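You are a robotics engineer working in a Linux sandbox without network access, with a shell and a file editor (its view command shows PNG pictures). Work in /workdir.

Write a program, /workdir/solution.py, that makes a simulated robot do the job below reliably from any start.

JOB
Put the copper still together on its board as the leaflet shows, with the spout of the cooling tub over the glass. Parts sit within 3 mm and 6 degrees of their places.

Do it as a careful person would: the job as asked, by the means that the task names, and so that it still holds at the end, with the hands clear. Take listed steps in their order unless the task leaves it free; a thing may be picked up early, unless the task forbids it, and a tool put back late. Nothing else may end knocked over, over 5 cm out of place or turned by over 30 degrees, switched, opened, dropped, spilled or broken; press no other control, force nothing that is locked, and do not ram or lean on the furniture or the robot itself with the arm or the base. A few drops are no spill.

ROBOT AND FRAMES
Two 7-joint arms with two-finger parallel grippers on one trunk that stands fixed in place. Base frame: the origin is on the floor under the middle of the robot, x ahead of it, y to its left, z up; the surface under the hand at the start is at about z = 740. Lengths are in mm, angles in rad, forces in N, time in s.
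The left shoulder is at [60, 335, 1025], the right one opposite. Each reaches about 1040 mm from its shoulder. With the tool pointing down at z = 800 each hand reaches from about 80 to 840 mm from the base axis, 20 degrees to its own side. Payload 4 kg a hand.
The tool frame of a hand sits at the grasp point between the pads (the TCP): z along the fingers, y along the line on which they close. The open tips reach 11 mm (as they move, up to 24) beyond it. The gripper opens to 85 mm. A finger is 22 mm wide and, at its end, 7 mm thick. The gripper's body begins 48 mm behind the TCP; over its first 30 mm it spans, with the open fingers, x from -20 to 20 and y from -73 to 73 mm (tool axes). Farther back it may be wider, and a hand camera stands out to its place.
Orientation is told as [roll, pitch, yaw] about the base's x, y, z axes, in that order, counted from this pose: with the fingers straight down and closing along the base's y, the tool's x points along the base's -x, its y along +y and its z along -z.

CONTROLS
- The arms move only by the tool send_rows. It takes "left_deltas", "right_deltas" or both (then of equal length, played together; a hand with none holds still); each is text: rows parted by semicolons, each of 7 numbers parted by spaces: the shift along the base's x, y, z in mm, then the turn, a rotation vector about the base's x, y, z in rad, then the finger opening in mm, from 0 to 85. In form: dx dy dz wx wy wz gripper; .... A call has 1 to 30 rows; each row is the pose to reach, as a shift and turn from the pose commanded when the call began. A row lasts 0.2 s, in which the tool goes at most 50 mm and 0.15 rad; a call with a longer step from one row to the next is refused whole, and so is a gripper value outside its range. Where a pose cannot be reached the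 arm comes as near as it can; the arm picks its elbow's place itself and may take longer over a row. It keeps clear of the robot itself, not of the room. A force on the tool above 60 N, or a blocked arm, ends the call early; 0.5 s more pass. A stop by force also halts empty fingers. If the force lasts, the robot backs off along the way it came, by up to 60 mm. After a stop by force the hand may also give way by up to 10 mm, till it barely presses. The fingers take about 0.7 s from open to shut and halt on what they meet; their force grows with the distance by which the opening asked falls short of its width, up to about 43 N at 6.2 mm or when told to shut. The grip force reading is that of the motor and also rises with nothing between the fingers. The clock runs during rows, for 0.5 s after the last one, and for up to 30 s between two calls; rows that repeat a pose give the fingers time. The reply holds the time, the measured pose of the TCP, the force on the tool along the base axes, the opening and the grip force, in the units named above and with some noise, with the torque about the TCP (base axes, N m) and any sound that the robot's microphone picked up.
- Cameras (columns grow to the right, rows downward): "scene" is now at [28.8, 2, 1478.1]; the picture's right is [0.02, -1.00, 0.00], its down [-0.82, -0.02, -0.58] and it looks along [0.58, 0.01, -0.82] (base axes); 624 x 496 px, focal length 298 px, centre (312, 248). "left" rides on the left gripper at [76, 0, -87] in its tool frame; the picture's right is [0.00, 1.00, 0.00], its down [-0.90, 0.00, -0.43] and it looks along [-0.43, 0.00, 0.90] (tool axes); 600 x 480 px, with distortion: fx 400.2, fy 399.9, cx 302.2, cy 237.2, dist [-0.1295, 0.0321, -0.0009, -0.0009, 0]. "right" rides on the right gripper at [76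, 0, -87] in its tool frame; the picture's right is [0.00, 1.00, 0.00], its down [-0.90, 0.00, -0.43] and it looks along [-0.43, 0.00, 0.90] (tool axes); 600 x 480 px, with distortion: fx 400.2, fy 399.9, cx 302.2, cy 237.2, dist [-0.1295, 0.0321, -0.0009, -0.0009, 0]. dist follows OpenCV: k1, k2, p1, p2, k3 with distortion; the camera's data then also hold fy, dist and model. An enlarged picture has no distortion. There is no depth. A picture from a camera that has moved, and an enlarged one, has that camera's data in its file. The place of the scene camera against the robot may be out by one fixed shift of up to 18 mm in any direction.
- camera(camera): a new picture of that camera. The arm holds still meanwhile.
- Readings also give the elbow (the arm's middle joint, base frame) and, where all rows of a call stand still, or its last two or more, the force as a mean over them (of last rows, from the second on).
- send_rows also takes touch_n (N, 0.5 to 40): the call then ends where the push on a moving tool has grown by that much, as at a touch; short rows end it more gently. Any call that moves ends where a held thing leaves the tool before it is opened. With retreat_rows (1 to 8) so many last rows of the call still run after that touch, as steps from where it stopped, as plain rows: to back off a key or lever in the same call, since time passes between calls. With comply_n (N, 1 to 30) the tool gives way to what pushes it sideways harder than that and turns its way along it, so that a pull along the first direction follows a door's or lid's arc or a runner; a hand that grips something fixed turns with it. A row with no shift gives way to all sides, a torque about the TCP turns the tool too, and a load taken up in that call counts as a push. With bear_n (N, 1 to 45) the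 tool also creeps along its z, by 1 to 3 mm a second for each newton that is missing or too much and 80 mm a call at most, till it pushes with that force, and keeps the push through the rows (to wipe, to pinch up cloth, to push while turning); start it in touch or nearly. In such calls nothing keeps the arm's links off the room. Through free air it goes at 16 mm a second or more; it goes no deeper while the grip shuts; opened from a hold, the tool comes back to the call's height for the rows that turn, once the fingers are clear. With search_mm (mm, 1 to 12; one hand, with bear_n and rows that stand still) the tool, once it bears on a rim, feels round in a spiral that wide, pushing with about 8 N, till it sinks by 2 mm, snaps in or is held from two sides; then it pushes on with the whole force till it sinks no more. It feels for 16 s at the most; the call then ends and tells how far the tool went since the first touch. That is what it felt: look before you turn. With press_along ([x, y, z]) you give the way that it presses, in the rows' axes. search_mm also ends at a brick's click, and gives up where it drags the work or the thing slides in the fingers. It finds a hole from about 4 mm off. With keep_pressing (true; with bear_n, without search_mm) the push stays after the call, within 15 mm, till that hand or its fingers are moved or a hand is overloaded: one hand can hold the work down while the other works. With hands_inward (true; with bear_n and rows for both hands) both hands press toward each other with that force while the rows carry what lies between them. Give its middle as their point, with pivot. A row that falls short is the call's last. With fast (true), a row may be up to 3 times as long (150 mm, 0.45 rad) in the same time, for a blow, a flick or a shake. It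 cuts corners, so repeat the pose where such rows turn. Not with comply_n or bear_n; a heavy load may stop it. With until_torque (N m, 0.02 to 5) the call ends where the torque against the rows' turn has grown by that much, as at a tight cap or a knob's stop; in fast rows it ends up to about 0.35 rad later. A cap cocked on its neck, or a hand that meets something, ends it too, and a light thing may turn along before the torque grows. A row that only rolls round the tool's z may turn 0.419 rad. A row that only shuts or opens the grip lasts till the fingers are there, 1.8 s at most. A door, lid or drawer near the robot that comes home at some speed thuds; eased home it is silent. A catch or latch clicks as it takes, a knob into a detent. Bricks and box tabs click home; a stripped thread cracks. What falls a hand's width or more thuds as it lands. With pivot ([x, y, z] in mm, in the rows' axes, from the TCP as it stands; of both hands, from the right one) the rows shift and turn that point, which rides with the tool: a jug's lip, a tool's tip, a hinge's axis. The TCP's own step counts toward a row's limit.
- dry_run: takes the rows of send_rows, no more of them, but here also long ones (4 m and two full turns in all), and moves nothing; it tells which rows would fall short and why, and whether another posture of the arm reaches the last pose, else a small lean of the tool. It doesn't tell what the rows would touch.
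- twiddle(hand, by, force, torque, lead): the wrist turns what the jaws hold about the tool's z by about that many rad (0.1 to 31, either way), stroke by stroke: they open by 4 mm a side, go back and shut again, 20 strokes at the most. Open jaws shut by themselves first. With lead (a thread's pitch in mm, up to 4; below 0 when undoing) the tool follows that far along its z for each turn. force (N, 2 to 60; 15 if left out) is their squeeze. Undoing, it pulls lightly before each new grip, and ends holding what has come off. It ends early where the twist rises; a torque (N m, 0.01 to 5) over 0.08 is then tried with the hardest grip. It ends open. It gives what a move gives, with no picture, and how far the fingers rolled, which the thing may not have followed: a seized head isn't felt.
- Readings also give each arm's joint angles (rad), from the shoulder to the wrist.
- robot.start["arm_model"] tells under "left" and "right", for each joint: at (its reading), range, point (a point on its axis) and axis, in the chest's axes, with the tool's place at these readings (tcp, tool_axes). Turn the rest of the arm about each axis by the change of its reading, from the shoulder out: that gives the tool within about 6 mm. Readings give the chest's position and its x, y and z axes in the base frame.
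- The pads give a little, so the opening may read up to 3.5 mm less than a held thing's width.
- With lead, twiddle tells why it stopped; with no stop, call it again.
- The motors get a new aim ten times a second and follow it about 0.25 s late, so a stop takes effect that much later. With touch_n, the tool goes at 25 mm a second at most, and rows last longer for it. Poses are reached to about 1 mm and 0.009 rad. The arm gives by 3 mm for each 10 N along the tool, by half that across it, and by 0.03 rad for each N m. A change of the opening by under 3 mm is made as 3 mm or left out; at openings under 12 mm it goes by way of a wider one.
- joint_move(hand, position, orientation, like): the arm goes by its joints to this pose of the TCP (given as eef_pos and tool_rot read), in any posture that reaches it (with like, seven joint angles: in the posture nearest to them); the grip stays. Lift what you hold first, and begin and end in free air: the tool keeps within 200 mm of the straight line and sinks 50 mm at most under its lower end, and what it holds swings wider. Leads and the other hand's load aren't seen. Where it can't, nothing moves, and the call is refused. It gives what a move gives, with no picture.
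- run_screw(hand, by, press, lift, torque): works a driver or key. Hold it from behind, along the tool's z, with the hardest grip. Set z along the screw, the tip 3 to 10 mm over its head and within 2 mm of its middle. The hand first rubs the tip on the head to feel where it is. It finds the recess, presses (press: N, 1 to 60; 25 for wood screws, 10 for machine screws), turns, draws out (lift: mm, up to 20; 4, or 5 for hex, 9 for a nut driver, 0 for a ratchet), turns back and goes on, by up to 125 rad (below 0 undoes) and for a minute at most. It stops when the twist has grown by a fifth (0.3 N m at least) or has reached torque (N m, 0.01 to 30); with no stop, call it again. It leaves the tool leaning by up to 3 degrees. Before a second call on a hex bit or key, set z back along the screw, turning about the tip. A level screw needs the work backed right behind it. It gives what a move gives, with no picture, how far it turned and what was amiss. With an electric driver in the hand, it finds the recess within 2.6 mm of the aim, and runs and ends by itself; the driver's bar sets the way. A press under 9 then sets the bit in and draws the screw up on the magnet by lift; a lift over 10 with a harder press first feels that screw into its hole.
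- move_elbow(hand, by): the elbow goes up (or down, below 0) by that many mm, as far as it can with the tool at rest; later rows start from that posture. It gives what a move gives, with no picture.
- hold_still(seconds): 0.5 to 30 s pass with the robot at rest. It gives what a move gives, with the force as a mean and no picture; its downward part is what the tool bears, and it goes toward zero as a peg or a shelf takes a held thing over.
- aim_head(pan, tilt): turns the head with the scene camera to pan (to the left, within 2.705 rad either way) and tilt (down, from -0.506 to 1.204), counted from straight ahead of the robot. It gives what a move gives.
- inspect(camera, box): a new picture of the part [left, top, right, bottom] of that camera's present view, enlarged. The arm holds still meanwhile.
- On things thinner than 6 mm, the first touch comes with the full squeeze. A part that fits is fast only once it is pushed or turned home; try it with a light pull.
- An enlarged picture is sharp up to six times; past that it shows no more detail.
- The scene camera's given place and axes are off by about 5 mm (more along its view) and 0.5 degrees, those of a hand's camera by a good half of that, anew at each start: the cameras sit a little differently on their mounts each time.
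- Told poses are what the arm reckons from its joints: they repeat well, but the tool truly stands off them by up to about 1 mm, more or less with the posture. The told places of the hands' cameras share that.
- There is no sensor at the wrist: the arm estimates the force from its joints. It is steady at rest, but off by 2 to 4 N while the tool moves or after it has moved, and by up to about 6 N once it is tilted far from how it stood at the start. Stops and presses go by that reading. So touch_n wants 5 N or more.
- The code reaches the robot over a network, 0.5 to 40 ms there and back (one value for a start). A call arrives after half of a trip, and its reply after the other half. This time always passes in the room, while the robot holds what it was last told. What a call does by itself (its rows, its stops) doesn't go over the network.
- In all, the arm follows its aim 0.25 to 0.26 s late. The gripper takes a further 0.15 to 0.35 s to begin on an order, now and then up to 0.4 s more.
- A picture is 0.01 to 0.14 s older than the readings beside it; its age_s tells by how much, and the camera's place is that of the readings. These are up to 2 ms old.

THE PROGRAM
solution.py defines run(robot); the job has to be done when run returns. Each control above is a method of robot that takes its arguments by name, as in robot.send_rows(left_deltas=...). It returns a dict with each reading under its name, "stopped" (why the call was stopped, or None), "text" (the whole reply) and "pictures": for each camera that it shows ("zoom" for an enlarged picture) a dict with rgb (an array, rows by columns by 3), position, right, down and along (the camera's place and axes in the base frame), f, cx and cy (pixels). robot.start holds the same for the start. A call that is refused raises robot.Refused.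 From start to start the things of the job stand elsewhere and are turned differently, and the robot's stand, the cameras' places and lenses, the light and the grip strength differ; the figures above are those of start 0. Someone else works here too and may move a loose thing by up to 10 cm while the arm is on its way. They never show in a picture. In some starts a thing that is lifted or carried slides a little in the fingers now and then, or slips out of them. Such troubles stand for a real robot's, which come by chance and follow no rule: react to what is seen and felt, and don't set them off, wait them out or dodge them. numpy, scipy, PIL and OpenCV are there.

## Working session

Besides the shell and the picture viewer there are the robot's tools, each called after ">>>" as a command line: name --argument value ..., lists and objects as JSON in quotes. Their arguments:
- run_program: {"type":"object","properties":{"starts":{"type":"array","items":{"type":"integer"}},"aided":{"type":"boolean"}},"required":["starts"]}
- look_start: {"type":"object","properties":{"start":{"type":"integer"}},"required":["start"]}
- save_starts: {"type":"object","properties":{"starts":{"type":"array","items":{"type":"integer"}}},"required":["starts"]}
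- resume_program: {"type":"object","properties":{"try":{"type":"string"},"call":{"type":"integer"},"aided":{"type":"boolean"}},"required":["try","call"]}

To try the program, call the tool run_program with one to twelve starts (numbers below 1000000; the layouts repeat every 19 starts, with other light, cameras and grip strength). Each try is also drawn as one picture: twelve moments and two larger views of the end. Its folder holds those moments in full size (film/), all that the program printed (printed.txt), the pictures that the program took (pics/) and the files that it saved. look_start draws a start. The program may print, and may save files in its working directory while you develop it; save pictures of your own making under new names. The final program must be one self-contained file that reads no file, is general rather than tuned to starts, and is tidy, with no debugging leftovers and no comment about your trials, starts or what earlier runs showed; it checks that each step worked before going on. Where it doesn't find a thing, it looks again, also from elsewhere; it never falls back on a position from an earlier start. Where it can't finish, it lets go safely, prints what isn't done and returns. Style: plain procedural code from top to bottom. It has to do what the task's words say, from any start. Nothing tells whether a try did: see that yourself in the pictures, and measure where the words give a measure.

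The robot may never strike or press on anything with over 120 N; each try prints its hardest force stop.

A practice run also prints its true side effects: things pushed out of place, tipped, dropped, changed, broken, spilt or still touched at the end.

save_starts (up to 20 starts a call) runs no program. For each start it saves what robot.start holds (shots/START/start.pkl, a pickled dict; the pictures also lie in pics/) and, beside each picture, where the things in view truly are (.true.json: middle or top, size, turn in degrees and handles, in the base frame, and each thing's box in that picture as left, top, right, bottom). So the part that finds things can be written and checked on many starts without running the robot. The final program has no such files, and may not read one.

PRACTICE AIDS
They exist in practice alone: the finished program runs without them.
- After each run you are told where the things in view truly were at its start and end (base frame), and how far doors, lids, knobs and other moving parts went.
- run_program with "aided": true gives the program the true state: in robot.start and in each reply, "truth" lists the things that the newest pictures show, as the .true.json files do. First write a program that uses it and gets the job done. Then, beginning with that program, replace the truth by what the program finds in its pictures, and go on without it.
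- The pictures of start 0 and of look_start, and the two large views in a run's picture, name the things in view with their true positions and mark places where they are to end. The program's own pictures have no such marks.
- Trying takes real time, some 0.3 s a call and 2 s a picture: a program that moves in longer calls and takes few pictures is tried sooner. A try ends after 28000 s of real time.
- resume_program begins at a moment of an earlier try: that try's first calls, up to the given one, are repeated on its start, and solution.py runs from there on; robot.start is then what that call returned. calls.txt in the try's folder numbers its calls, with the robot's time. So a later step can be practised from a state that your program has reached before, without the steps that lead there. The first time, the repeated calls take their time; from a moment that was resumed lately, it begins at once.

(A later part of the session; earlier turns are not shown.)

```bash
cd /workdir && cat src/b_vision.py src/c_motion.py
```

```text
# ---------------------------------------------------------------- matching meshes to pictures

mounts = {name: np.eye(4) for name in ("scene", "left", "right")}
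greys = {}
table = {}


def told_pose(picture):
    pose = frame(picture["position"])
    pose[:3, :3] = Rotation.from_matrix(np.c_[picture["right"], picture["down"], picture["along"]]).as_matrix()
    return pose


def slopes(smooth):
    """The products xx, xy and yy of the picture's slopes, summed over its brightness and its colours."""
    tensor = np.zeros_like(smooth)
    for mix in ((1 / 3, 1 / 3, 1 / 3), (1.2, -1.2, 0), (0.4, 0.4, -0.8)):
        tone = cv2.transform(np.log(smooth + 25), np.float32([mix]))
        gx, gy = cv2.Sobel(tone, -1, 1, 0, scale=1 / 8), cv2.Sobel(tone, -1, 0, 1, scale=1 / 8)
        for k, (a, b) in enumerate(((gx, gx), (gx, gy), (gy, gy))):
            tensor[..., k] += a * b
    return tensor


def make_view(picture, camera, blockers=(), scale=1.0):
    """What the matching needs of an undistorted picture; blockers are (mesh, pose) that may hide things in it."""
    rgb = np.asarray(picture["rgb"], np.float32)
    if scale < 1:
        rgb = cv2.resize(rgb, None, fx=scale, fy=scale, interpolation=cv2.INTER_AREA)
    rgb = cv2.GaussianBlur(rgb, (0, 0), 0.9)
    tensor = slopes(rgb)
    return dict(camera=camera, told=told_pose(picture), f=picture["f"] * scale, size=np.array(rgb.shape[1::-1]),
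                centre=np.array([picture["cx"], picture["cy"]]) * scale - 0.5, level=np.log(rgb + 6),
                tensor=tensor, grain=float(np.sqrt(np.median(tensor[..., 0] + tensor[..., 2]))),
                blockers=list(blockers), picture=picture)


def eye(view):
    return view["told"] @ mounts[view["camera"]]


def pixels(view, local):
    return view["centre"] + view["f"] * local[..., :2] / np.maximum(local[..., 2:], 1.0)


def within(view, at, border=3):
    inside = (at > border) & (at < view["size"] - 1 - border)
    return inside[..., 0] & inside[..., 1]


def sample(image, at):
    return cv2.remap(image, np.float32(at), None, cv2.INTER_LINEAR)


def facing(mesh, pose):
    """Which quads face a camera, the mesh's pose being given in that camera's frame."""
    return np.sum(mesh["normals"] * (inv(pose)[:3, 3] - mesh["points"][mesh["quads"][:, 0]]), 1) > 0


def hidden(local, bodies):
    """Which of these points, in a camera's frame, lie behind one of the (mesh, pose in that frame)."""
    ray = local[:, :2] / local[:, 2:]
    out = np.zeros(len(local), bool)
    for mesh, pose in bodies:
        middle = place(pose, mesh["middle"])
        if norm(np.cross(unit(local), middle), axis=1).min() > mesh["radius"]:
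            continue
        corner = place(pose, mesh["points"])[mesh["quads"]]
        flat = corner[..., :2] / np.maximum(corner[..., 2:], 1.0)
        low, high = flat.min(1), flat.max(1)
        keep = np.flatnonzero(facing(mesh, pose) & (corner[..., 2].min(1) > 5)
                              & (high > ray.min(0)).all(1) & (low < ray.max(0)).all(1))
        low, high = low[keep], high[keep]
        i, k = np.nonzero((ray[:, :1] > low[:, 0]) & (ray[:, :1] < high[:, 0])
                          & (ray[:, 1:] > low[:, 1]) & (ray[:, 1:] < high[:, 1]))
        k = keep[k]
        a = flat[k] - ray[i, None]
        b = np.roll(a, -1, 1)
        inside = (a[..., 0] * b[..., 1] - a[..., 1] * b[..., 0] < 1e-12).all(1)
        normal = mesh["normals"][k] @ pose[:3, :3].T
        share = np.sum(normal * corner[k, 0], 1) / np.minimum(np.sum(normal * local[i], 1), -1e-9)
        out[i[inside & ((1 - share) * local[i, 2] > 1.0)]] = True
    return out


def shown(points, mesh, pose, view, others, framed):
    """Which of these points of the mesh the view shows; unless framed, they may lie beyond its border."""
    to_eye = inv(eye(view))
    local = place(to_eye @ pose, points)
    keep = (local[:, 2] > 20) & (within(view, pixels(view, local)) | (not framed))
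    if keep.any():
        bodies = [(mesh, pose), *others, *view["blockers"]] if framed else [(mesh, pose)]
        keep[keep] = ~hidden(local[keep], [(m, to_eye @ p) for m, p in bodies])
    return keep


def outline(mesh, pose, view, others=(), count=500, framed=True):
    """Points on the edges of the mesh that this view shows, with their tangents, in the mesh's frame."""
    local = inv(eye(view)) @ pose
    front = facing(mesh, local)[mesh["sides"]]
    ends = mesh["points"][mesh["edges"][(front[:, 0] != front[:, 1]) | (mesh["sharp"] & front.any(1))]]
    flat = pixels(view, place(local, ends))
    length = np.clip(norm(flat[:, 1] - flat[:, 0], axis=1), 1e-6, 900)
    if framed:
        length *= (flat.max(1) > 0).all(1) & (flat.min(1) < view["size"]).all(1)
    total = np.cumsum(length)
    marks = np.arange(0.5, total[-1], max(2.0, total[-1] / count))
    k = np.searchsorted(total, marks)
    points = ends[k, 0] + ((total[k] - marks) / length[k])[:, None] * (ends[k, 1] - ends[k, 0])
    keep = shown(points, mesh, pose, view, others, framed)
    return points[keep], unit(ends[k, 1] - ends[k, 0])[keep]


def surface(mesh, pose, view, others=(), count=400, framed=True):
    """Spots of the mesh that this view shows, evenly spread in the picture, and what they are made of."""
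    spots, quads = mesh["spots"][:3 * count], mesh["spot_quads"][:3 * count]
    frontal = np.sum(mesh["normals"][quads] * unit((inv(pose) @ eye(view))[:3, 3] - spots), 1)
    keep = frontal > np.linspace(0.05, 1, len(spots))
    keep[keep] = shown(spots[keep], mesh, pose, view, others, framed)
    return spots[keep], mesh["stuff"][quads[keep]]


def across(view, local, points, tangents):
    """The pixels of outline points and the unit normals of the outline there."""
    at = pixels(view, place(local, points))
    along = unit(pixels(view, place(local, points + 0.1 * tangents)) - at)
    return at, np.stack([-along[:, 1], along[:, 0]], 1)


def strength(view, at, normal):
    """The slope of the picture along these normals, and from 0 to 1 how clear an edge that is."""
    xx, xy, yy = np.moveaxis(sample(view["tensor"], at), -1, 0)
    nx, ny = np.moveaxis(normal.astype(np.float32), -1, 0)
    square = nx * nx * xx + 2 * nx * ny * xy + ny * ny * yy
    slope = np.sqrt(np.maximum(square - 3 * (xx + yy - square), 0))
    return slope, slope ** 2 / (slope ** 2 + (2.0 * view["grain"] + 1e-4) ** 2) * (0.6 + 0.4 * slope / (slope + 0.04))


def edges_near(view, at, normal, span):
    """For each outline point the offsets of the four best edges along its normal, and their weights."""
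    steps = np.arange(-span - 1, span + 2.0)
    slope, clear = strength(view, at[:, None] + steps[:, None] * normal[:, None], normal[:, None])
    before, here, after = slope[:, :-2], slope[:, 1:-1], slope[:, 2:]
    weight = clear[:, 1:-1] * ((here > before) & (here >= after))
    offset = steps[1:-1] + 0.5 * (after - before) / np.maximum(2 * here - before - after, 1e-9)
    best = np.argsort(-weight, 1)[:, :4]
    weight = np.take_along_axis(weight, best, 1)
    return np.take_along_axis(offset, best, 1) * (weight > 0), weight


def fit(mesh, pose, views, slack, others=(), spans=(8, 4, 3), about=None, cameras=None):
    """Draws the pose onto the edges in the views, held back by the six slacks along and about a frame's axes.

    Cameras that are named with slacks of their own get their mounts corrected along with it.
    """
    about = pose if about is None else about
    cameras = cameras or {}
    slacks = np.concatenate([slack, *cameras.values()]) + 1e-6
    offset, before = inv(about) @ pose, dict(mounts)
    change = np.zeros(len(slacks))
    for span in spans:
        rows, offsets, weights = [], [], []
        for view in views:
            points, tangents = outline(mesh, pose, view, others)
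            if len(points) < 8:
                continue
            to_eye = inv(eye(view))
            at, normal = across(view, to_eye @ pose, points, tangents)
            local = place(to_eye @ pose, points)
            pull = np.c_[normal, -np.sum(normal * local[:, :2], 1) / local[:, 2]] * view["f"] / local[:, 2:]
            turned = pull @ (to_eye @ pose @ inv(offset))[:3, :3]
            rows.append(np.hstack([turned, np.cross(place(offset, points), turned)]
                                  + [np.c_[pull, np.cross(local, pull)] * -float(name == view["camera"])
                                     for name in cameras]))
            found, weight = edges_near(view, at, normal, span)
            offsets.append(found)
            weights.append(weight)
        if not rows:
            break
        rows, offsets, weights = np.vstack(rows), np.vstack(offsets), np.vstack(weights)
        step = np.zeros(len(slacks))
        for width in np.geomspace(span / 2, max(0.8, span / 5), 8):
            miss = offsets - (rows @ step)[:, None]
            trust = weights * np.exp(-0.5 * (miss / width) ** 2)
            trust /= (trust.sum(1, keepdims=True) + 0.15) * (3 * width) ** 2
            step += np.linalg.solve(rows.T @ (rows * trust.sum(1, keepdims=True)) + np.diag(slacks ** -2),
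                                    rows.T @ (trust * miss).sum(1) - (change + step) / slacks ** 2)
        change += step
        pose = about @ frame(change[:3], change[3:6]) @ offset
        for name, part in zip(cameras, change[6:].reshape(-1, 6)):
            mounts[name] = before[name] @ frame(part[:3], part[3:])
    return pose


def grid(low, high, step):
    return np.stack(np.meshgrid(np.arange(low[0], high[0], step), np.arange(low[1], high[1], step), [TABLE],
                                indexing="ij"), -1)[:, :, 0]


def on_table(spots, border=0):
    return (np.abs(place(inv(table["pose"]), spots)[..., :2]) < table["half"] - border).all(-1)


def table_spots(step):
    spots = grid((50, -1000), (1200, 1000), step)
    return spots[on_table(spots)]


def learn_table(view):
    """The rectangle of the table top, from where the view shows its grey."""
    spots = grid((50, -1000), (1200, 1000), 4)
    at = pixels(view, place(inv(eye(view)), spots))
    red, light, blue = np.moveaxis(sample(view["level"], at) - greys[view["camera"]], -1, 0)
    bare = within(view, at) & (np.hypot(red - light, light - blue) < 0.11) & (light > -0.4) & (light < 0.3)
    bare = cv2.morphologyEx(bare.astype(np.uint8), cv2.MORPH_OPEN, np.ones((7, 7), np.uint8))
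    labels = cv2.connectedComponents(cv2.dilate(bare, np.ones((5, 5), np.uint8)))[1] * bare
    top = labels == 1 + np.argmax(np.bincount(labels.ravel(), minlength=2)[1:])
    middle, size, angle = cv2.minAreaRect(spots[top, :2].astype(np.float32))
    table.update(pose=frame((*middle, TABLE), (0, 0, np.radians(angle))), half=np.array(size) / 2)


def learn_grey(views):
    """The colour that the table has in this camera: the commonest one where the table should be."""
    levels = []
    for view in views:
        at = pixels(view, place(inv(eye(view)), grid((280, -480), (800, 480), 8)))
        levels.append(sample(view["level"], at)[within(view, at)])
    levels = np.vstack(levels)
    levels = levels[levels[:, 0] - levels[:, 2] <= np.percentile(levels[:, 0] - levels[:, 2], 25) + 0.2]
    greys[views[0]["camera"]] = np.median(levels, 0)


def ramp(values, low, high):
    return np.clip((values - low) / (high - low), 0, 1)


def suits(level):
    """For each stuff and each pixel, from 0 to 255, how well these colours, taken against the table's, suit it."""
    red, light, blue = np.moveaxis(level, -1, 0)
    warm, yellow = red - light, light - blue
    hue, vivid = np.degrees(np.arctan2(yellow, warm)), np.hypot(warm, yellow)
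    dull, metal = 255 * ramp(vivid, 0.3, 0.18), 255 * ramp(vivid, 0.12, 0.25)
    green = cv2.GaussianBlur(yellow - 1.2 * warm, (0, 0), 1.5)
    return np.uint8([
        metal * ramp(hue, 15, 25) * ramp(hue, 56, 48),
        metal * ramp(hue, 57, 64) * ramp(hue, 98, 88),
        metal * ramp(hue, 45, 50) * ramp(hue, 70, 62),
        dull * ramp(light, -0.3, -0.5),
        dull * ramp(light, 0.1, 0.3),
        dull * ramp(light, -0.9, -0.6),
        dull * ramp(green, 0.015, 0.045) * ramp(light, 0.55, 0.4) * ramp(light, -0.6, -0.4),
        255 * ramp(light, -0.3, -0.6) * ramp(green, 0.12, 0.25) * ramp(warm, 0.1, 0)])


def tints(view):
    if "tints" not in view:
        view["tints"] = np.hstack([suits(band - greys[view["camera"]]) for band in np.array_split(view["level"], 4)])
    return view["tints"]


def unexplained(view, others):
    """The tints without those that the known things account for."""
    layers = tints(view).copy()
    for mesh, pose in others:
        local = inv(eye(view)) @ pose
        corner = place(local, mesh["points"])[mesh["quads"]]
        keep = facing(mesh, local) & (corner[..., 2].min(1) > 20)
        for quad, stuff in zip(np.round(pixels(view, corner[keep])).astype(np.int32), mesh["stuff"][keep]):
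            cv2.fillConvexPoly(layers[stuff], quad, 0)
    return layers


def tint_at(layers, at, stuff):
    _, height, width = layers.shape
    x, y = (at[..., 0] + 0.5).astype(np.int32), (at[..., 1] + 0.5).astype(np.int32)
    inside = (x >= 0) & (x < width) & (y >= 0) & (y < height)
    return layers.take(((stuff * height + y) * width + x) * inside) * inside / np.float32(255)


def shifted_pixels(view, pose, points, shifts):
    """The pixels of the points (rows) under each shift (columns) of their pose."""
    to_eye = inv(eye(view))
    x, y, z = np.float32(place(to_eye @ pose, points).T)[:, :, None] + np.float32(to_eye[:3, :3] @ shifts.T)[:, None]
    scale = float(view["f"]) / np.maximum(z, 1)
    return cv2.merge([x * scale + float(view["centre"][0]), y * scale + float(view["centre"][1])])


def edge_scores(mesh, pose, view, shifts, others=(), framed=True):
    """How well the mesh's edges lie on the picture's, for each shift of the pose."""
    points, tangents = outline(mesh, pose, view, others, 200, framed)
    if len(points) < 12:
        return np.zeros(len(shifts))
    normal = across(view, inv(eye(view)) @ pose, points, tangents)[1][:, None]
    return np.concatenate([strength(view, shifted_pixels(view, pose, points, some), normal)[1].mean(0)
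                           for some in np.array_split(shifts, len(shifts) // 2000 + 1)])


def near_outlines(view, at, bodies):
    """Which of these pixels lie close to the outline of one of the bodies."""
    lines = [np.full((1, 2), -99.0)]
    for k, (mesh, pose) in enumerate(bodies):
        points = outline(mesh, pose, view, bodies[:k] + bodies[k + 1:], 1500)[0]
        lines.append(pixels(view, place(inv(eye(view)) @ pose, points)))
    return KDTree(np.vstack(lines)).query(at)[0] < 4


def score_in(views, mesh, pose, others, per_mm=2.5, strict=False):
    """From 0 to 1, how well the edges in the views bear out the mesh at this pose.

    A strict score leaves out the edges that the other things would make there anyway.
    """
    total, count = 0.0, 30 if strict else 10
    for view in views:
        view = rescaled(view, place(pose, mesh["middle"]), per_mm)
        points, tangents = outline(mesh, pose, view, others)
< truncated lines 318-381 >
... at, 8) > 2 / width) for stuff in range(8)]
    found = []
    for attitude in attitudes:
        frontal = mesh["normals"][mesh["spot_quads"][:600]] @ attitude[:3, :3].T @ unit(way)
        chosen = np.flatnonzero(frontal > np.linspace(0.1, 1, 600))[:80]
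        stuff = mesh["stuff"][mesh["spot_quads"][chosen]]
        left = spots[plenty[np.bincount(stuff).argmax()]]
        total = np.zeros(len(left))
        for first, last, least in ((0, 4, 0.2), (4, 16, 0.35), (16, 80, 0.45)):
            if len(left) and first < len(chosen):
                at = shifted_pixels(coarse, attitude, mesh["spots"][chosen[first:last]], left)
                total = total + tint_at(layers, at, stuff[first:last, None]).sum(0)
                keep = total > least * len(chosen[:last])
                left, total = left[keep], total[keep]
        cells = np.floor(left[:, :2] / (0.25 * norm(way))) @ [1, 1000]
        for number in np.unique(cells):
            near, colour = left[cells == number], total[cells == number] / len(chosen)
            middle = near[np.argmax(colour)]
            scores = colour * edge_scores(mesh, frame(middle) @ attitude, coarse, near - middle, framed=False)
            found.append((scores.max(), frame(near[np.argmax(scores)]) @ attitude))
    tried, fitted = [], []
    for _, pose in sorted(found, key=lambda item: -item[0]):
        if len(tried) < 6 + 10 * loose and not any(np.less(gap(pose, other), (4 * step, 0.3)).all() for other in tried):
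            tried.append(pose)
            level = frame(place(pose, mesh["middle"]))
            slack = np.array([step, step, 4 * loose, 0.06 * loose, 0.06 * loose, 0.05])
            pose = fit(mesh, pose, [coarse], 2 * slack, others, (4, 3), level)
            fine = rescaled(view, level[:3, 3], 3.4 / step)
            pose = fit(mesh, pose, [fine], slack, others, (4, 3), level)
            colour, share = colour_in(fine, mesh, pose, others)
            fitted.append((score_in([view], mesh, pose, others, 3.4 / step) * colour * min(1.0, 1.5 * share), pose))
    return sorted(fitted, key=lambda item: -item[0])


# ---------------------------------------------------------------- the arms and the room they have

SIDES = {"left": 1, "right": -1}
DOWN = np.diag([-1.0, 1.0, -1.0])
UPPER_ARM, FOREARM, WRIST = 420.8, 314.3, 309.5
MAP_CORNER, MAP_SIZE, MAP_CELL = np.array([-200.0, -1200.0]), (800, 1200), 2.0

readings = {}
aims = {}  # the pose that each hand was last sent to
openings = {hand: 85.0 for hand in SIDES}
things = {}  # the pose of everything that stands or lies about
held = {}  # for a hand, the name of what it holds and the pose of that in the tool's frame
missing = {}  # for a lost thing, the point where it was last


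class Trouble(Exception):
    """A step did not go as planned and has to be taken up anew."""


class Dropped(Trouble):
    """A part has fallen and may have knocked others."""


def kind(name):
    return name.rstrip(" 12")


def mesh_of(name):
    return MESHES[kind(name)]


def bodies(*without):
    return [(mesh_of(name), pose) for name, pose in things.items() if name not in without]


def lose(name):
    missing[name] = place(things.pop(name), mesh_of(name)["middle"])


def tool_poses(positions, turns):
    """Poses of the tool, given by its turns away from pointing straight down."""
    axes = turns.as_matrix() @ DOWN
    poses = np.tile(np.eye(4), axes.shape[:-2] + (1, 1))
    poses[..., :3, :3], poses[..., :3, 3] = axes, positions
    return poses


def hand_poses(positions, angles):
    return tool_poses(positions, Rotation.from_euler("xyz", angles))


def backed(poses, by):
    return poses @ frame((0, 0, -by))


def tool(hand):
    return hand_poses(readings[hand + "_eef_pos"], readings[hand + "_tool_rot"])


def shoulder(hand):
    return np.add(readings["chest position"], (60, 335 * SIDES[hand], 0))


def posture(hand, poses):
    """With the elbow up: elbow, wrist, its span from the shoulder, its bend, its roll, and the forearm's twist."""
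    camera, ahead = poses[..., :3, 0], poses[..., :3, 2]
    wrist = poses[..., :3, 3] - WRIST * ahead
    span = norm(wrist - shoulder(hand), axis=-1, keepdims=True)
    way = (wrist - shoulder(hand)) / span
    along = np.clip((UPPER_ARM ** 2 - FOREARM ** 2 + span ** 2) / (2 * span), 0, UPPER_ARM)
    elbow = shoulder(hand) + along * way + np.sqrt(UPPER_ARM ** 2 - along ** 2) * unit(UP - way * way[..., 2:])
    back, side = unit(elbow - wrist), unit(np.cross(UP, way))
    bend = np.arccos(np.clip(-np.sum(back * ahead, -1), -1, 1))
    roll = np.arctan2(np.sum(np.cross(back, camera) * ahead, -1), -np.sum(back * camera, -1))
    twist = np.arctan2(np.sum(side * ahead, -1), np.sum(np.cross(back, side) * ahead, -1))
    return elbow, wrist, span[..., 0], bend, roll, twist


def strain(hand, poses):
    """A cost that grows toward the limits of the arm and is infinite at them."""
    span, bend, roll, twist = posture(hand, poses)[2:]
    shares = np.array([ramp(span, 670, 725), ramp(span, 330, 255), ramp(bend, 1.7, 2.0), ramp(bend, 0.6, 0.25),
                       ramp(np.abs(roll), 1.6, 2.8), ramp(np.abs(twist), 1.2, 2.3)])
    return np.where(shares.max(0) < 1, 3 * np.sum(shares ** 2, 0), np.inf)


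def map_cells(points):
    cells = ((points[..., :2] - MAP_CORNER) / MAP_CELL).astype(np.int32)
    return np.clip(cells[..., 0], 0, MAP_SIZE[0] - 1) * MAP_SIZE[1] + np.clip(cells[..., 1], 0, MAP_SIZE[1] - 1)


def height_maps(margins, *without):
    """For each margin, the height of whatever stands that near to each spot.

    The room beside and behind the table counts as taken, and so does the place around a lost thing.
    """
    spots = grid(MAP_CORNER, MAP_CORNER + MAP_CELL * np.array(MAP_SIZE), 10 * MAP_CELL)
    beside = ~on_table(spots, -90) & (spots[..., 0] > 150)
    heights = np.where(beside, np.where(spots[..., 0] > table["pose"][0, 3] + 250, 1500, TABLE + 200), TABLE)
    for name in set(missing) - set(without):
        heights[(norm((spots - missing[name])[..., :2], axis=-1) < 200) & ~beside] = TABLE + 115
    heights = np.kron(np.float32(heights), np.ones((10, 10), np.float32))
    for mesh, pose in bodies(*without):
        points = place(pose, np.vstack([mesh["spots"], mesh["points"]]))
        np.maximum.at(heights.reshape(-1), map_cells(points), np.float32(points[:, 2]))
    return [cv2.dilate(heights, cv2.getStructuringElement(cv2.MORPH_ELLIPSE, (2 * int(margin / MAP_CELL) + 1,) * 2))
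            for margin in margins]


def hand_points(closed, opened):
    """Points on the hand, in the tool's frame."""
    grip = fingers(round(closed), round(opened))
    return np.vstack([grip["points"], grip["spots"][:700], HAND["points"], HAND["spots"][:400]])


def moving_points(hand):
    """Points on the hand as it is and on what it carries, in the tool's frame."""
    points = hand_points(openings[hand], openings[hand])
    if hand not in held:
        return points
    mesh, pose = mesh_of(held[hand][0]), held[hand][1]
    return np.vstack([points, place(pose, mesh["spots"][:500]), place(pose, mesh["points"][::5])])


def rises(hand, poses, points, maps):
    """For each height map, by how much each pose would have to rise for the hand and the arm to be clear."""
    if len(poses) > 200:
        return np.hstack([rises(hand, poses[:200], points, maps), rises(hand, poses[200:], points, maps)])
    elbow, wrist = posture(hand, poses)[:2]
    share = np.linspace(0, 1, 14)[:, None]
    links = np.concatenate([wrist[:, None] + share * (elbow - wrist)[:, None],
                            elbow[:, None] + share * (shoulder(hand) - elbow[:, None])], 1)
    side = unit(np.cross(UP, wrist - shoulder(hand)))[:, None]
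    belly = [links + side * y - UP * z for y, z in ((-70, 20), (-35, 55), (0, 60), (35, 55), (70, 20))]
    every = np.concatenate([points @ np.swapaxes(poses[:, :3, :3], 1, 2) + poses[:, None, :3, 3], *belly], 1)
    cells = map_cells(every)
    return np.array([(heights.take(cells) - every[..., 2]).max(1) for heights in maps])


def lean_and_yaw(pose):
    """The tool's attitude as a level rotation vector, and the turn about the vertical that comes before it."""
    lean = unit(np.cross(pose[:3, 2], UP)) * tilt(pose, -UP)
    upright = frame(turn=-lean)[:3, :3] @ pose[:3, :3] @ DOWN
    return lean + np.arctan2(upright[1, 0], upright[0, 0]) * UP


def routes(hand, goal):
    """Ways from the hand's pose to the goal that clear all known things, the lowest first."""
    start, points, maps = aims[hand], moving_points(hand), height_maps((4, 12, 24))
    share = np.linspace(0, 1, 81)[:, None]
    line = start[:3, 3] + share * (goal[:3, 3] - start[:3, 3])
    roll_now = -SIDES[hand] * readings[hand + "_joint angles"][6]
    options = []
    for turns in (0, -1, 1):
        angles = (1 - share) * lean_and_yaw(start) + share * (lean_and_yaw(goal) + turns * TURN * UP)
        plain = tool_poses(line, Rotation.from_rotvec(angles * (1 - UP)) * Rotation.from_rotvec(angles * UP))
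        for bulge in (0, -70, -140, -220, 70, 140):
            poses = plain.copy()
            out = (posture(hand, poses)[1] - shoulder(hand))[:, :2]
            far = norm(out, axis=1, keepdims=True)
            ends = far[0] + share * (far[-1] - far[0])
            wanted = np.clip(far + bulge * np.sin(np.pi * share), np.minimum(ends, 360), np.maximum(ends, 640))
            poses[:, :2, 3] += out / far * (wanted - far)
            rolls = np.unwrap(posture(hand, poses)[4])
            if abs(rolls[-1] + TURN * np.round((roll_now - rolls[0]) / TURN)) > np.pi:
                continue
            rim = poses[:, :2] @ np.array([(90, 0, 0, 1), (-90, 0, 0, 1), (0, 0, -150, 1)]).T
            gone = np.r_[0, np.cumsum(norm(np.diff(rim, axis=0), axis=1).max(1))]
            free = np.minimum(gone, gone[-1] - gone)
            tight, middling, wide = rises(hand, poses, points, maps) + poses[:, 2, 3]
            need = np.where(free < 15, tight + 4, np.where(free < 50, middling + 15, wide + 30))
            need[[0, -1]] = np.maximum((start[2, 3], goal[2, 3]), tight[[0, -1]])
            need = np.minimum(np.maximum.accumulate(need), np.maximum.accumulate(need[::-1])[::-1])
            poses[:, 2, 3] = np.max(need - 1.5 * np.maximum(np.abs(gone - gone[:, None]) - 8, 0), 1)
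            span, bend = posture(hand, poses)[2:4]
            if span.max() < 728 and span.min() > 250 and bend.max() < 2.02:
                options.append((poses[:, 2, 3].mean() + 0.15 * abs(bulge) + 200 * ramp(bend.min(), 0.4, 0.1), poses))
    return [poses for _, poses in sorted(options, key=lambda option: option[0])]


def rows_along(start, poses, step):
    """Poses a row apart that lead from the start through the given ones."""
    poses = np.concatenate([start[None], poses])
    turns = Rotation.from_matrix(poses[:, :3, :3])
    effort = np.maximum(norm(np.diff(poses[:, :3, 3], axis=0), axis=1), (turns[1:] * turns[:-1].inv()).magnitude() * 280)
    effort = np.r_[0, np.cumsum(effort / step + 1e-6)]
    marks = np.linspace(0, effort[-1], int(np.ceil(effort[-1])) + 1)[1:]
    rows = np.tile(np.eye(4), (len(marks), 1, 1))
    rows[:, :3, :3] = Slerp(effort, turns)(marks).as_matrix()
    rows[:, :3, 3] = np.stack([np.interp(marks, effort, poses[:, k, 3]) for k in range(3)], 1)
    return rows


def rows_text(start, rows, opening):
    turns = Rotation.from_matrix(rows[:, :3, :3] @ start[:3, :3].T).as_rotvec()
    for before, turn in zip(turns, turns[1:]):
        if norm(turn - before) > np.pi:
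            turn -= TURN * unit(turn)
    numbers = np.c_[rows[:, :3, 3] - start[:3, 3], turns, np.full(len(rows), opening)]
    return ";".join(" ".join("%.4f" % number for number in row) for row in numbers)


def take_in(reply):
    """Keeps the readings, and notices when a part has left the fingers."""
    readings.update(reply)
    for hand, (name, pose) in list(held.items()):
        if "left the tool" in (reply["stopped"] or "") or readings[hand + "_gripper_width"] < openings[hand] / 2:
            del held[hand]
            aims[hand] = tool(hand)
            missing[name] = place(tool(hand) @ pose, mesh_of(name)["middle"])
            raise Dropped("the %s slipped out of the fingers" % name)


def send(robot, hand, rows, **options):
    """Plays these rows; tells whether the last one was reached."""
    opening = 0.0 if hand in held else openings[hand]
    take_in(robot.send_rows(**{hand + "_deltas": rows_text(aims[hand], rows, opening)}, **options))
    reached = not readings["stopped"] and np.less(gap(tool(hand), rows[-1]), (5, 0.05)).all()
    aims[hand] = between(rows[-1], tool(hand), 0.15) if reached else tool(hand)
    return reached


def pause(robot):
    take_in(robot.hold_still(seconds=0.5))


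def follow(robot, hand, poses, step, **options):
    """Moves through the poses; tells whether the last one was reached."""
    rows = rows_along(aims[hand], np.reshape(poses, (-1, 4, 4)), step)
    return all(send(robot, hand, some, **options) for some in np.array_split(rows, np.ceil(len(rows) / 21)))


def rise(robot, hand, by, step=10):
    return follow(robot, hand, raised(aims[hand], by), step)


def set_fingers(robot, hand, opening):
    openings[hand] = opening
    send(robot, hand, aims[hand][None])
    pause(robot)


def cross_to(robot, hand, goal):
    """Takes the hand straight up, across over all things and down to the goal; tells whether there was a way."""
    if np.less(gap(aims[hand], goal), (0.5, 0.005)).all():
        return True
    for poses in routes(hand, goal)[:3]:
        rows = rows_along(aims[hand], np.concatenate([poses, goal[None]]), 38)
        rows = rows[np.unique(np.linspace(0, len(rows) - 1, 30).round().astype(int))]
        if "every row is in reach" in robot.dry_run(**{hand + "_deltas": rows_text(aims[hand], rows, 40)})["text"]:
            for leg in (poses[0], poses, goal):
                if leg is poses or gap(aims[hand], leg)[0] > 1:
                    if not follow(robot, hand, leg, 26 if hand in held else 38):
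                        raise Trouble("the %s hand was stopped on its way" % hand)
            return True
    return False


def travel(robot, hand, goal):
    """Takes the hand to the goal, if need be by way of an easy pose in front of its shoulder."""
    if not cross_to(robot, hand, goal):
        easy = hand_poses((420, 300 * SIDES[hand], TABLE + 200), (0, 0, np.pi))
        lift = rises(hand, easy[None], moving_points(hand), height_maps([30])).item() + 40
        if not (cross_to(robot, hand, raised(easy, max(lift, 0))) and cross_to(robot, hand, goal)):
            raise Trouble("the %s hand has no way there" % hand)


def rest_pose(hand):
    return hand_poses((230, 700 * SIDES[hand], TABLE + 355), (0, 0, 3.4 * SIDES[hand]))


def parked(hand):
    return gap(tool(hand), rest_pose(hand))[0] < 10


def park(robot, but=None):
    for hand in SIDES:
        if hand != but and not parked(hand):
            travel(robot, hand, rest_pose(hand))
```

```bash
cd /workdir && sed -n 305,392p src/b_vision.py
```

```text
        lines.append(pixels(view, place(inv(eye(view)) @ pose, points)))
    return KDTree(np.vstack(lines)).query(at)[0] < 4


def score_in(views, mesh, pose, others, per_mm=2.5, strict=False):
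    """From 0 to 1, how well the edges in the views bear out the mesh at this pose.

    A strict score leaves out the edges that the other things would make there anyway.
    """
    total, count = 0.0, 30 if strict else 10
    for view in views:
        view = rescaled(view, place(pose, mesh["middle"]), per_mm)
        points, tangents = outline(mesh, pose, view, others)
        if len(points) >= 8:
            at, normal = across(view, inv(eye(view)) @ pose, points, tangents)
            offsets, weights = edges_near(view, at, normal, 3)
            hits = (weights * np.exp(-0.5 * (offsets / 1.2) ** 2)).max(1)
            hits = hits[~near_outlines(view, at, others)] if strict else hits
            total, count = total + hits.sum(), count + len(hits)
    return total / count


def colour_in(view, mesh, pose, others):
    """How well the colours bear out the mesh at this pose, and the share of it that the view shows."""
    spots, stuff = surface(mesh, pose, view, others)
    if len(spots) < 5:
        return 0.0, 0.0
    colour = tint_at(tints(view), pixels(view, place(inv(eye(view)) @ pose, spots)), stuff).mean()
    return colour, len(spots) / len(surface(mesh, pose, view, framed=False)[0])


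def rescaled(view, middle, per_mm):
    """The view at no more than so many pixels per mm at that point."""
    now = view["f"] / max(place(inv(eye(view)), middle)[2], 60)
    scale = 2 ** (np.round(2 * np.log2(per_mm / now)) / 2)
    if scale >= 1:
        return view
    if scale not in view:
        view[scale] = make_view(view["picture"], view["camera"], view["blockers"], scale)
    return view[scale]


def shifts_within(reach, step=1.2, axes=np.eye(3)[:2]):
    marks = np.arange(-np.ceil(reach / step), np.ceil(reach / step) + 1) * step
    return np.stack(np.meshgrid(*[marks] * len(axes)), -1).reshape(-1, len(axes)) @ axes


def home_in(mesh, guesses, shifts, views, others, slack, about=None, per_mm=1.2):
    """The pose that suits the views best, starting from the best of the guesses under any of the shifts."""
    middle = place(guesses[0], mesh["middle"])
    coarse, fine = ([rescaled(view, middle, scale) for view in views] for scale in (per_mm, 4.0))
    scores = np.array([sum(edge_scores(mesh, guess, view, shifts, others) for view in coarse) for guess in guesses])
    scores = (scores + 1e-6) * (1 - 0.1 * norm(shifts, axis=1) / (norm(shifts, axis=1).max() + 1))
    k, j = np.unravel_index(np.argmax(scores), scores.shape)
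    pose = frame(shifts[j]) @ guesses[k]
    for scaled, spans in ((coarse, (4, 3)), (fine, (5, 3, 3))):
        pose = fit(mesh, pose, scaled, slack, others, spans,
                   frame(place(pose, mesh["middle"])) if about is None else about)
    return pose


def search(mesh, attitudes, spots, step, view, others, loose=0):
    """The likeliest (score, pose) of the mesh in these attitudes at these spots, a step apart, the best first.

    A loose search lets the height and the tilt follow the picture as well.
    """
    spots = spots[within(view, pixels(view, place(inv(eye(view)), spots + mesh["middle"][2] * UP)))]
    if not len(spots):
        return []
    coarse = rescaled(view, spots.mean(0), 1.7 / step)
    layers = unexplained(coarse, others)
    way = eye(view)[:3, 3] - spots.mean(0)
    width = int(2 * mesh["radius"] * coarse["f"] / norm(way)) + 3
    at = pixels(coarse, place(inv(eye(view)), spots + mesh["middle"][2] * UP))
    busy = np.uint8(255) * (coarse["tensor"][..., 0] + coarse["tensor"][..., 2] > (3 * coarse["grain"]) ** 2)
    shares = np.array([cv2.blur(layer, (width, width)) for layer in (*layers, busy)])
    plenty = [(tint_at(shares, at, stuff) > 0.03) & (tint_at(shares, at, 8) > 2 / width) for stuff in range(8)]
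    found = []
    for attitude in attitudes:
        frontal = mesh["normals"][mesh["spot_quads"][:600]] @ attitude[:3, :3].T @ unit(way)
        chosen = np.flatnonzero(frontal > np.linspace(0.1, 1, 600))[:80]
        stuff = mesh["stuff"][mesh["spot_quads"][chosen]]
        left = spots[plenty[np.bincount(stuff).argmax()]]
        total = np.zeros(len(left))
        for first, last, least in ((0, 4, 0.2), (4, 16, 0.35), (16, 80, 0.45)):
            if len(left) and first < len(chosen):
                at = shifted_pixels(coarse, attitude, mesh["spots"][chosen[first:last]], left)
                total = total + tint_at(layers, at, stuff[first:last, None]).sum(0)
```

```bash
cd /workdir && cat src/d_looking.py
```

```text
# ---------------------------------------------------------------- looking

# The leaflet's order. For each part: its place on the board, its turns there in degrees (none for a round part),
# how deep it goes in, and the part that then comes over it.
SEATS = {
    "burner": ((-95, 0, 18), (), 6, "boiler"),
    "tripod 1": ((-95, 0, 18), (90, 210, 330), 8, "boiler"),
    "tripod 2": ((55, 0, 18), (60, 180, 300), 8, "tub"),
    "boiler": ((-95, 0, 64.5), (), 7, "head"),
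    "sieve": ((-95, 0, 134), (), 16.5, "head"),
    "head": ((-95, 0, 140.5), (), 10, "neck"),
    "glass": ((133, 0, 18), (), 5, "tub"),
    "tub": ((55, 0, 64.5), (0,), 7, "coil"),
    "coil": ((55, 0, 76.7), (0,), 69.4, "neck"),
    "neck": ((-20, 0, 168.4), (0,), 12.3, "thermometer"),
    "thermometer": ((-69, 0, 255.8), (0,), 13, None)}
# What to search for, large things first: the step in mm, the turns to try, and the score that counts as found.
SEARCHES = {
    "board": (6, range(0, 360, 5), 0.3), "leaflet": (10, range(-135, -44, 3), 0.2),
    "bottle 1": (6, [0], 0.18), "bottle 2": (6, [0], 0.18),
    "pipe rest": (4, range(0, 360, 6), 0.34), "thermometer rest": (3, range(0, 90, 15), 0.34),
    "tub": (3, [0], 0.35), "boiler": (3, [0], 0.35), "coil": (3, range(0, 360, 90), 0.35), "head": (3, [0], 0.35),
    "neck": (3, range(0, 360, 4), 0.35), "tripod 1": (3, range(0, 120, 10), 0.35),
    "tripod 2": (3, range(0, 120, 10), 0.35), "burner": (2.5, [0], 0.42), "sieve": (2.5, [0], 0.35),
    "thermometer": (2.5, [0], 0.42), "glass": (2.5, [0], 0.32)}
TALL = ("leaflet", "bottle 1", "bottle 2")
# Parts that may stand in a rest, and how high above the table they are then.
RESTS = {"neck": ("pipe rest", 8.0), "thermometer": ("thermometer rest", 5.2)}
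# The turns about its own axis to try for a part that has fallen over and is not round.
TUMBLES = {"tripod": (0, 30, 60, 90), "coil": (0, 90, 180, 270), "neck": (-20, 0, 20, 160, 180, 200)}
EVERY_TURN = range(0, 360, 15)
SEEN, WELL_SEEN = 0.33, 0.42

lenses = {}
built = []


def seats(name, degrees=None):
    """The poses in which the part belongs on the board."""
    return turned(things["board"] @ frame(SEATS[name][0]), degrees or SEATS[name][1] or EVERY_TURN)


def in_place(name, leeway=1.0):
    distance, angle = min((gap(seat, things[name]) for seat in seats(name)), key=lambda pair: pair[1])
    return distance < 2.7 * leeway and (angle if SEATS[name][1] else tilt(things[name])) < 0.08 * leeway


def scene_view(robot):
    """The whole table from the head, put together from enlarged pictures."""
    park(robot)
    whole = robot.camera(camera="scene")["pictures"]["scene"]
    centre, size, f = np.array([whole["cx"], whole["cy"]]), np.array(whole["rgb"].shape[1::-1]), 900.0
    low = np.maximum(centre + whole["f"] * np.array([-1.15, -0.62]), 0)
    high = np.minimum(centre + whole["f"] * np.array([1.15, 0.46]), size)
    zoom = f / whole["f"]
    rgb = np.zeros((*((high - low) * zoom).astype(int)[::-1], 3), np.uint8)
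    centre = (centre - low) * zoom
    counts = np.ceil((high - low) * zoom / size - 0.15).astype(int)
    xs, ys = (np.linspace(low[k], high[k], counts[k] + 1) for k in (0, 1))
    boxes = [np.clip((x0 - 2, y0 - 2, x1 + 3, y1 + 3), 0, np.tile(size, 2)).astype(int).tolist()
             for x0, x1 in zip(xs, xs[1:]) for y0, y1 in zip(ys, ys[1:])]
    for tile in [whole] + [robot.inspect(camera="scene", box=edges)["pictures"]["zoom"] for edges in boxes]:
        scale = f / tile["f"]
        shift = centre - 0.5 - scale * (np.array([tile["cx"], tile["cy"]]) - 0.5)
        cv2.warpAffine(np.ascontiguousarray(tile["rgb"]), np.c_[scale * np.eye(2), shift], rgb.shape[1::-1], rgb,
                       cv2.INTER_CUBIC, cv2.BORDER_TRANSPARENT)
    return make_view(dict(whole, rgb=rgb, f=f, cx=centre[0], cy=centre[1]), "scene")


def hand_view(robot, hand, points=None):
    """A picture from the hand, enlarged to these points if any are given."""
    pause(robot)
    lens = lenses[hand]
    size = np.array(lens["rgb"].shape[1::-1])
    middle, half = size / 2, size / 2
    if points is not None:
        local = place(inv(tool(hand) @ lens["mount"] @ mounts[hand]), points)
        ray = np.clip(local[:, :2] / np.maximum(local[:, 2:], 10), -1, 1)
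        square = np.sum(ray ** 2, 1, keepdims=True)
        at = lens["f"] * ray * (1 + lens["dist"][0] * square + lens["dist"][1] * square ** 2) + (lens["cx"], lens["cy"])
        low, high = np.clip([at.min(0), at.max(0)], 0, size)
        half = half * np.clip(np.max((high - low + 50) / size), 0.25, 1)
        middle = np.clip((low + high) / 2, half, size - half)
    reply = robot.inspect(camera=hand, box=np.r_[middle - half, middle + half].round().astype(int).tolist())
    width = round(readings[hand + "_gripper_width"])
    view = make_view(reply["pictures"]["zoom"], hand, [(fingers(max(width - 1, 0), width + 2), tool(hand))])
    if hand not in greys:
        learn_grey([view])
    return view


def viewpoint(hand, target, distance, roll, maps):
    """The cost and the pose of the easiest look at the target, with the wrist's roll near the given one."""
    yaws, leans = np.meshgrid(np.radians(EVERY_TURN), np.linspace(-0.6, 0.6, 7))
    poses = hand_poses((0, 0, 0), np.stack([0 * yaws, leans, yaws], -1).reshape(-1, 3))
    poses[:, :3, 3] = target - place(poses @ lenses[hand]["mount"], distance * unit(np.array([0, -0.12, 1])))
    lift = np.maximum(rises(hand, poses, hand_points(85, 85), maps)[0] + 30, 0)
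    poses[:, 2, 3] += lift
    cost = strain(hand, poses) + 6 * (leans.ravel() + 0.2) ** 2 + lift / 20 + 3 * (posture(hand, poses)[4] - roll) ** 2
    return cost.min() + norm(tool(hand)[:2, 3] - target[:2]) / 300, hand, poses[np.argmin(cost)]


def look_at(robot, target, distance, roll, points=None, hands=tuple(SIDES)):
    """A view of the target from the better placed hand, or None if neither gets there."""
    maps = height_maps([30])
    options = [viewpoint(hand, target, distance, roll, maps) for hand in hands]
    for cost, hand, pose in sorted(options, key=lambda option: option[0]):
        if np.isfinite(cost):
            park(robot, but=hand)
            if cross_to(robot, hand, pose):
                return hand_view(robot, hand, points)
    return None


def track(name, view, reach, degrees=(0,)):
    """Corrects the place and the turn of a thing that is about where it should be; tells whether it was seen."""
    mesh, others = mesh_of(name), bodies(name)
    pose = home_in(mesh, turned(things[name], degrees), shifts_within(reach), [view], others, (2, 2, 0, 0, 0, 0.03))
    if score_in([view], mesh, pose, others) < SEEN:
        return False
    things[name] = pose
    return True


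def track_still(view, others):
    """Corrects the pose of the board with all that is built on it, and returns that correction."""
    board = things["board"]
    whole = join(MESHES["board"], *[moved(mesh_of(name), inv(board) @ things[name]) for name in built])
    others = [*others, *bodies("board", *built)]
    for reach, degrees in ((5, [0]), (105, range(-20, 21, 2))):
        pose = home_in(whole, turned(board, degrees), shifts_within(reach), [view], others, (2, 2, 0, 0, 0, 0.01))
        if score_in([view], whole, pose, others) > 0.27:
            for name in ["board"] + built:
                things[name] = pose @ inv(board) @ things[name]
            return pose @ inv(board)
    raise Trouble("the board is not where it was")


def resting_spots(step, middle, radius, levels=(0, 18, 40, 65, 90, 115, 140, 170, 200, 230, 260)):
    """Spots on the table around a point, and in layers over it where there is something to lie on or in."""
    spots = table_spots(step)
    spots = spots[norm((spots - middle)[:, :2], axis=1) < radius]
    tops = height_maps([20], *TALL, *missing)[0].take(map_cells(spots))
    return np.vstack([spots[tops > TABLE + level - 10] + level * UP for level in levels])


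def search_upright(name, view, spots):
    """The pose of a thing that stands upright at one of these spots, or None."""
    step, degrees, least = SEARCHES[name]
    found = search(mesh_of(name), turned(np.eye(4), degrees), spots, step, view, bodies(name))
    if not found or found[0][0] < least:
        return None
    pose = found[0][1]
    rest, height = RESTS.get(name, (None, 0))
    if rest in things and gap(things[rest], pose)[0] < 25:
        pose[:3, 3] = things[rest][:3, 3] + height * UP
    return pose


def search_fallen(name, view, middle, radius):
    """The likeliest poses of a part that may lie in any way around this point."""
    mesh, step, spins = mesh_of(name), SEARCHES[name][0], TUMBLES.get(kind(name), [0])
    attitudes = []
    for lean in np.radians(range(0, 181, 15)):
        count = 40 if name == "neck" else int(24 * np.sin(lean)) + 1
        for own in np.radians(spins):
            pose = lying(mesh, frame(turn=(lean, 0, 0)) @ spin(own))
            attitudes += [spin(yaw) @ pose for yaw in np.linspace(0, TURN, count, endpoint=False)]
    found = search(mesh, attitudes, resting_spots(step, middle, radius), step, view, bodies(name), loose=1)
    return [pose for score, pose in found[:4] if score > 0.18]


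def read_mark(name, views):
    """Turns a part about its own axis so that its mark lies where the views show it; tells whether that was clear."""
    if kind(name) not in MARKS:
        return True
    mesh, mark = mesh_of(name), MARKS[kind(name)]
    period = 360 // len(SEATS[name][1])
    degrees = np.arange(0, period, 2)
    per_mm = 55 / norm(mark["points"][:, :2], axis=1).max()
    others = [(other, pose) for other, pose in bodies(name) if gap(pose, things[name])[0] < 150 + other["radius"]]
    poses = [things[name] @ spin(angle) for angle in np.radians(degrees)]
    scores = np.array([score_in(views, mark, pose, [(mesh, pose), *others], per_mm) for pose in poses])
    best = np.argmax(scores)
    rival = scores[np.abs((degrees - degrees[best] + period / 2) % period - period / 2) > 24].max()
    if scores[best] > 0.25:
        things[name] = fit(mesh, poses[best], views, (1, 1, 0, 0, 0, 0.02), others, (5, 3))
    return scores[best] > max(2 * rival, 0.3)


def stand_upright(name, views):
    """Takes a part to stand exactly upright on the table, the board, its rest or its seat, if it nearly does."""
    pose = things[name].copy()
    floors = TABLE + np.array([0, 18, RESTS.get(name, (None, 0))[1], SEATS[name][0][2]])
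    floor = floors[np.argmin(np.abs(floors - pose[2, 3]))]
    if tilt(pose) > 0.05 or abs(floor - pose[2, 3]) > 3:
        return False
    middle = place(pose, mesh_of(name)["middle"])
    pose = spin(np.arctan2(pose[1, 0], pose[0, 0]))
    pose[:3, 3] = np.r_[(middle - place(pose, mesh_of(name)["middle"]))[:2], floor]
    things[name] = home_in(mesh_of(name), [pose], shifts_within(2), views, bodies(name), (2, 2, 0, 0, 0, 0.02))
    return True


def examine(robot, name, guesses=()):
    """Measures a part from close by, from more sides unless one is enough; tells whether it is there."""
    mesh, views, score = mesh_of(name), [], 0.0
    turn_known = name == "coil" and name not in missing and in_place(name, 2)  # its mark is faint inside the tub
    for roll in (None, 0, 2.1, -2.1):
        middle = place(things[name], mesh["middle"])
        around = middle + shifts_within(mesh["radius"] + 5, mesh["radius"] + 5, np.vstack([np.eye(3)[:2], 0.5 * UP]))
        near = [hand for hand in SIDES if norm(place(inv(tool(hand)), middle) - (0, 0, 90)) < 65]
        if roll is None:
            view = hand_view(robot, near[0], corners(mesh, things[name])) if near else None
        else:
            view = look_at(robot, middle, 200 + mesh["radius"], roll, around)
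        if view is None:
            continue
        views.append(view)
        others, slack = bodies(name), (3, 3, 3, 0.05, 0.05, 0.05)
        guesses = [things[name], *guesses]
        if len(views) == 1:
            shifts, per_mm = shifts_within(4 if roll is None else 20), 1.2
        else:
            shifts, per_mm = shifts_within(18, 2, np.eye(3)), 0.75
            if score < 0.55 and (name in missing or score < SEEN):
                guesses += search_fallen(name, view, middle, 50)
        poses = [home_in(mesh, [guess], shifts, views, others, slack, per_mm=per_mm) for guess in guesses]
        scores = [score_in(views, mesh, pose, others, strict=True) for pose in poses]
        score, guesses = max(scores), [poses[k] for k in np.argsort(scores)[-2:-5:-1]]
        if score < 0.2 and name not in missing:
            break
        things[name] = poses[np.argmax(scores)]
        if score > SEEN:
            upright = stand_upright(name, views)
            if (turn_known or read_mark(name, views)) and upright and score > WELL_SEEN:
                break
    if score < SEEN:
        lose(name)
        return False
    missing.pop(name, None)
    return True


def wide_views(robot, last):
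    """Views to search in: from three sides around a point, from the head, and then from all over the table."""
    for roll in (0, 2.1, -2.1):
        yield look_at(robot, np.r_[last[:2], TABLE + 30], 420, roll), last, 250
    yield scene_view(robot), last, 2000
    for spot in sorted(table_spots(250), key=lambda spot: norm(spot - last)):
        yield look_at(robot, spot, 420, 0), spot, 250


def find(robot, name):
    """Looks for a lost part until it is found: in its seat, standing about, or fallen over."""
    mesh, last = mesh_of(name), missing[name]
    for view, middle, radius in wide_views(robot, last):
        for way in ("standing", "seated", "fallen") if view else ():
            if way == "standing":
                pose = search_upright(name, view, resting_spots(SEARCHES[name][0], middle, radius, (0, 18)))
                guesses = [] if pose is None else [pose]
            elif way == "seated":
                pose = home_in(mesh, seats(name)[:1], shifts_within(3), [view], bodies(name), (2, 2, 0, 0, 0, 0.03))
                guesses = [pose] if score_in([view], mesh, pose, bodies(name), strict=True) > SEEN else []
            else:
                guesses = search_fallen(name, view, middle, radius)
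            if guesses:
                things[name] = guesses[0]
                missing[name] = place(guesses[0], mesh["middle"])
                if examine(robot, name, guesses[1:]):
                    return
                missing[name] = last
    raise Trouble("the %s is nowhere to be seen" % name)


def review(robot):
    """The parts that the head should see and does not see where they are thought to be."""
    scene, doubtful = scene_view(robot), []
    for name in SEATS:
        if name in things and colour_in(scene, mesh_of(name), things[name], bodies(name))[1] > 0.4:
            mesh, others = mesh_of(name), bodies(name)
            pose = home_in(mesh, [things[name]], shifts_within(5), [scene], others, (2, 2, 1, 0, 0, 0.02))
            if score_in([scene], mesh, pose, others) < SEEN:
                doubtful.append(name)
    return doubtful


def calibrate(robot, scene):
    """Corrects all three cameras' mounts from pictures of the board taken with the hands turned several ways."""
    board, views = MESHES["board"], []
    for hand, side in SIDES.items():
        for roll, along in zip(side * np.array([-2.1, -0.7, 0.7, 2.1]), (90, -90, 90, -90)):
            view = look_at(robot, place(things["board"], (along, 0, 18)), 260, roll, hands=[hand])
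            if view and track("board", view, 10 if views else 36, (-3, -1.5, 0, 1.5, 3)):
                views.append(view)
        if views and views[-1]["camera"] == hand:
            learn_grey([view for view in views if view["camera"] == hand])
    if not views:
        raise Trouble("the hands do not see the board")
    cameras = {hand: (3, 3, 3, 0.006, 0.006, 0.006) for hand in SIDES}
    for per_mm, spans in ((0.4, (6, 4)), (0.8, (5, 3)), (4, (5, 3, 3))):
        scaled = [rescaled(view, things["board"][:3, 3], per_mm) for view in views]
        things["board"] = fit(board, things["board"], scaled, (3, 3, 0, 0, 0, 0.02), bodies("board"), spans,
                              cameras=cameras)
    before = eye(scene)
    seen = home_in(board, [things["board"]], shifts_within(40), [scene], [], (3, 3, 0, 0, 0, 0.02))
    mounts["scene"] = inv(scene["told"]) @ things["board"] @ inv(seen) @ before
    fit(board, things["board"], [scene], np.zeros(6), spans=(6, 4, 3), cameras={"scene": [12] * 3 + [0.008] * 3})
    for name, pose in things.items():
        if name != "board":
            lens, middle = eye(scene)[:3, 3], place(pose, mesh_of(name)["middle"])
            ray = place(eye(scene) @ inv(before), middle) - lens
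            things[name] = frame(lens + ray * (middle[2] - lens[2]) / ray[2] - middle) @ pose
    for name in things:
        if name not in ("board", *TALL):
            track(name, scene, 5)


def survey(robot):
    """Finds the table and all things on it."""
    table.update(pose=frame((600, 0, TABLE)), half=np.array([600, 1200]))
    for hand in SIDES:
        rise(robot, hand, max(rest_pose(hand)[2, 3] - tool(hand)[2, 3], 0), 38)
    for pan, down in ((0.0, 0.98), (0.15, 0.9), (-0.15, 1.05)):
        readings.update(robot.aim_head(pan=pan, tilt=down))
        scene = scene_view(robot)
        if "scene" not in greys:
            learn_grey([scene])
            learn_table(scene)
        for name in [name for name in SEARCHES if name not in things]:
            pose = search_upright(name, scene, table_spots(SEARCHES[name][0]))
            if pose is not None:
                things[name] = pose
        if len(things) == len(SEARCHES):
            break
    if "board" not in things:
        raise Trouble("the board is nowhere to be seen")
    missing.update({name: things["board"][:3, 3] for name in SEATS if name not in things})
    calibrate(robot, scene)
```

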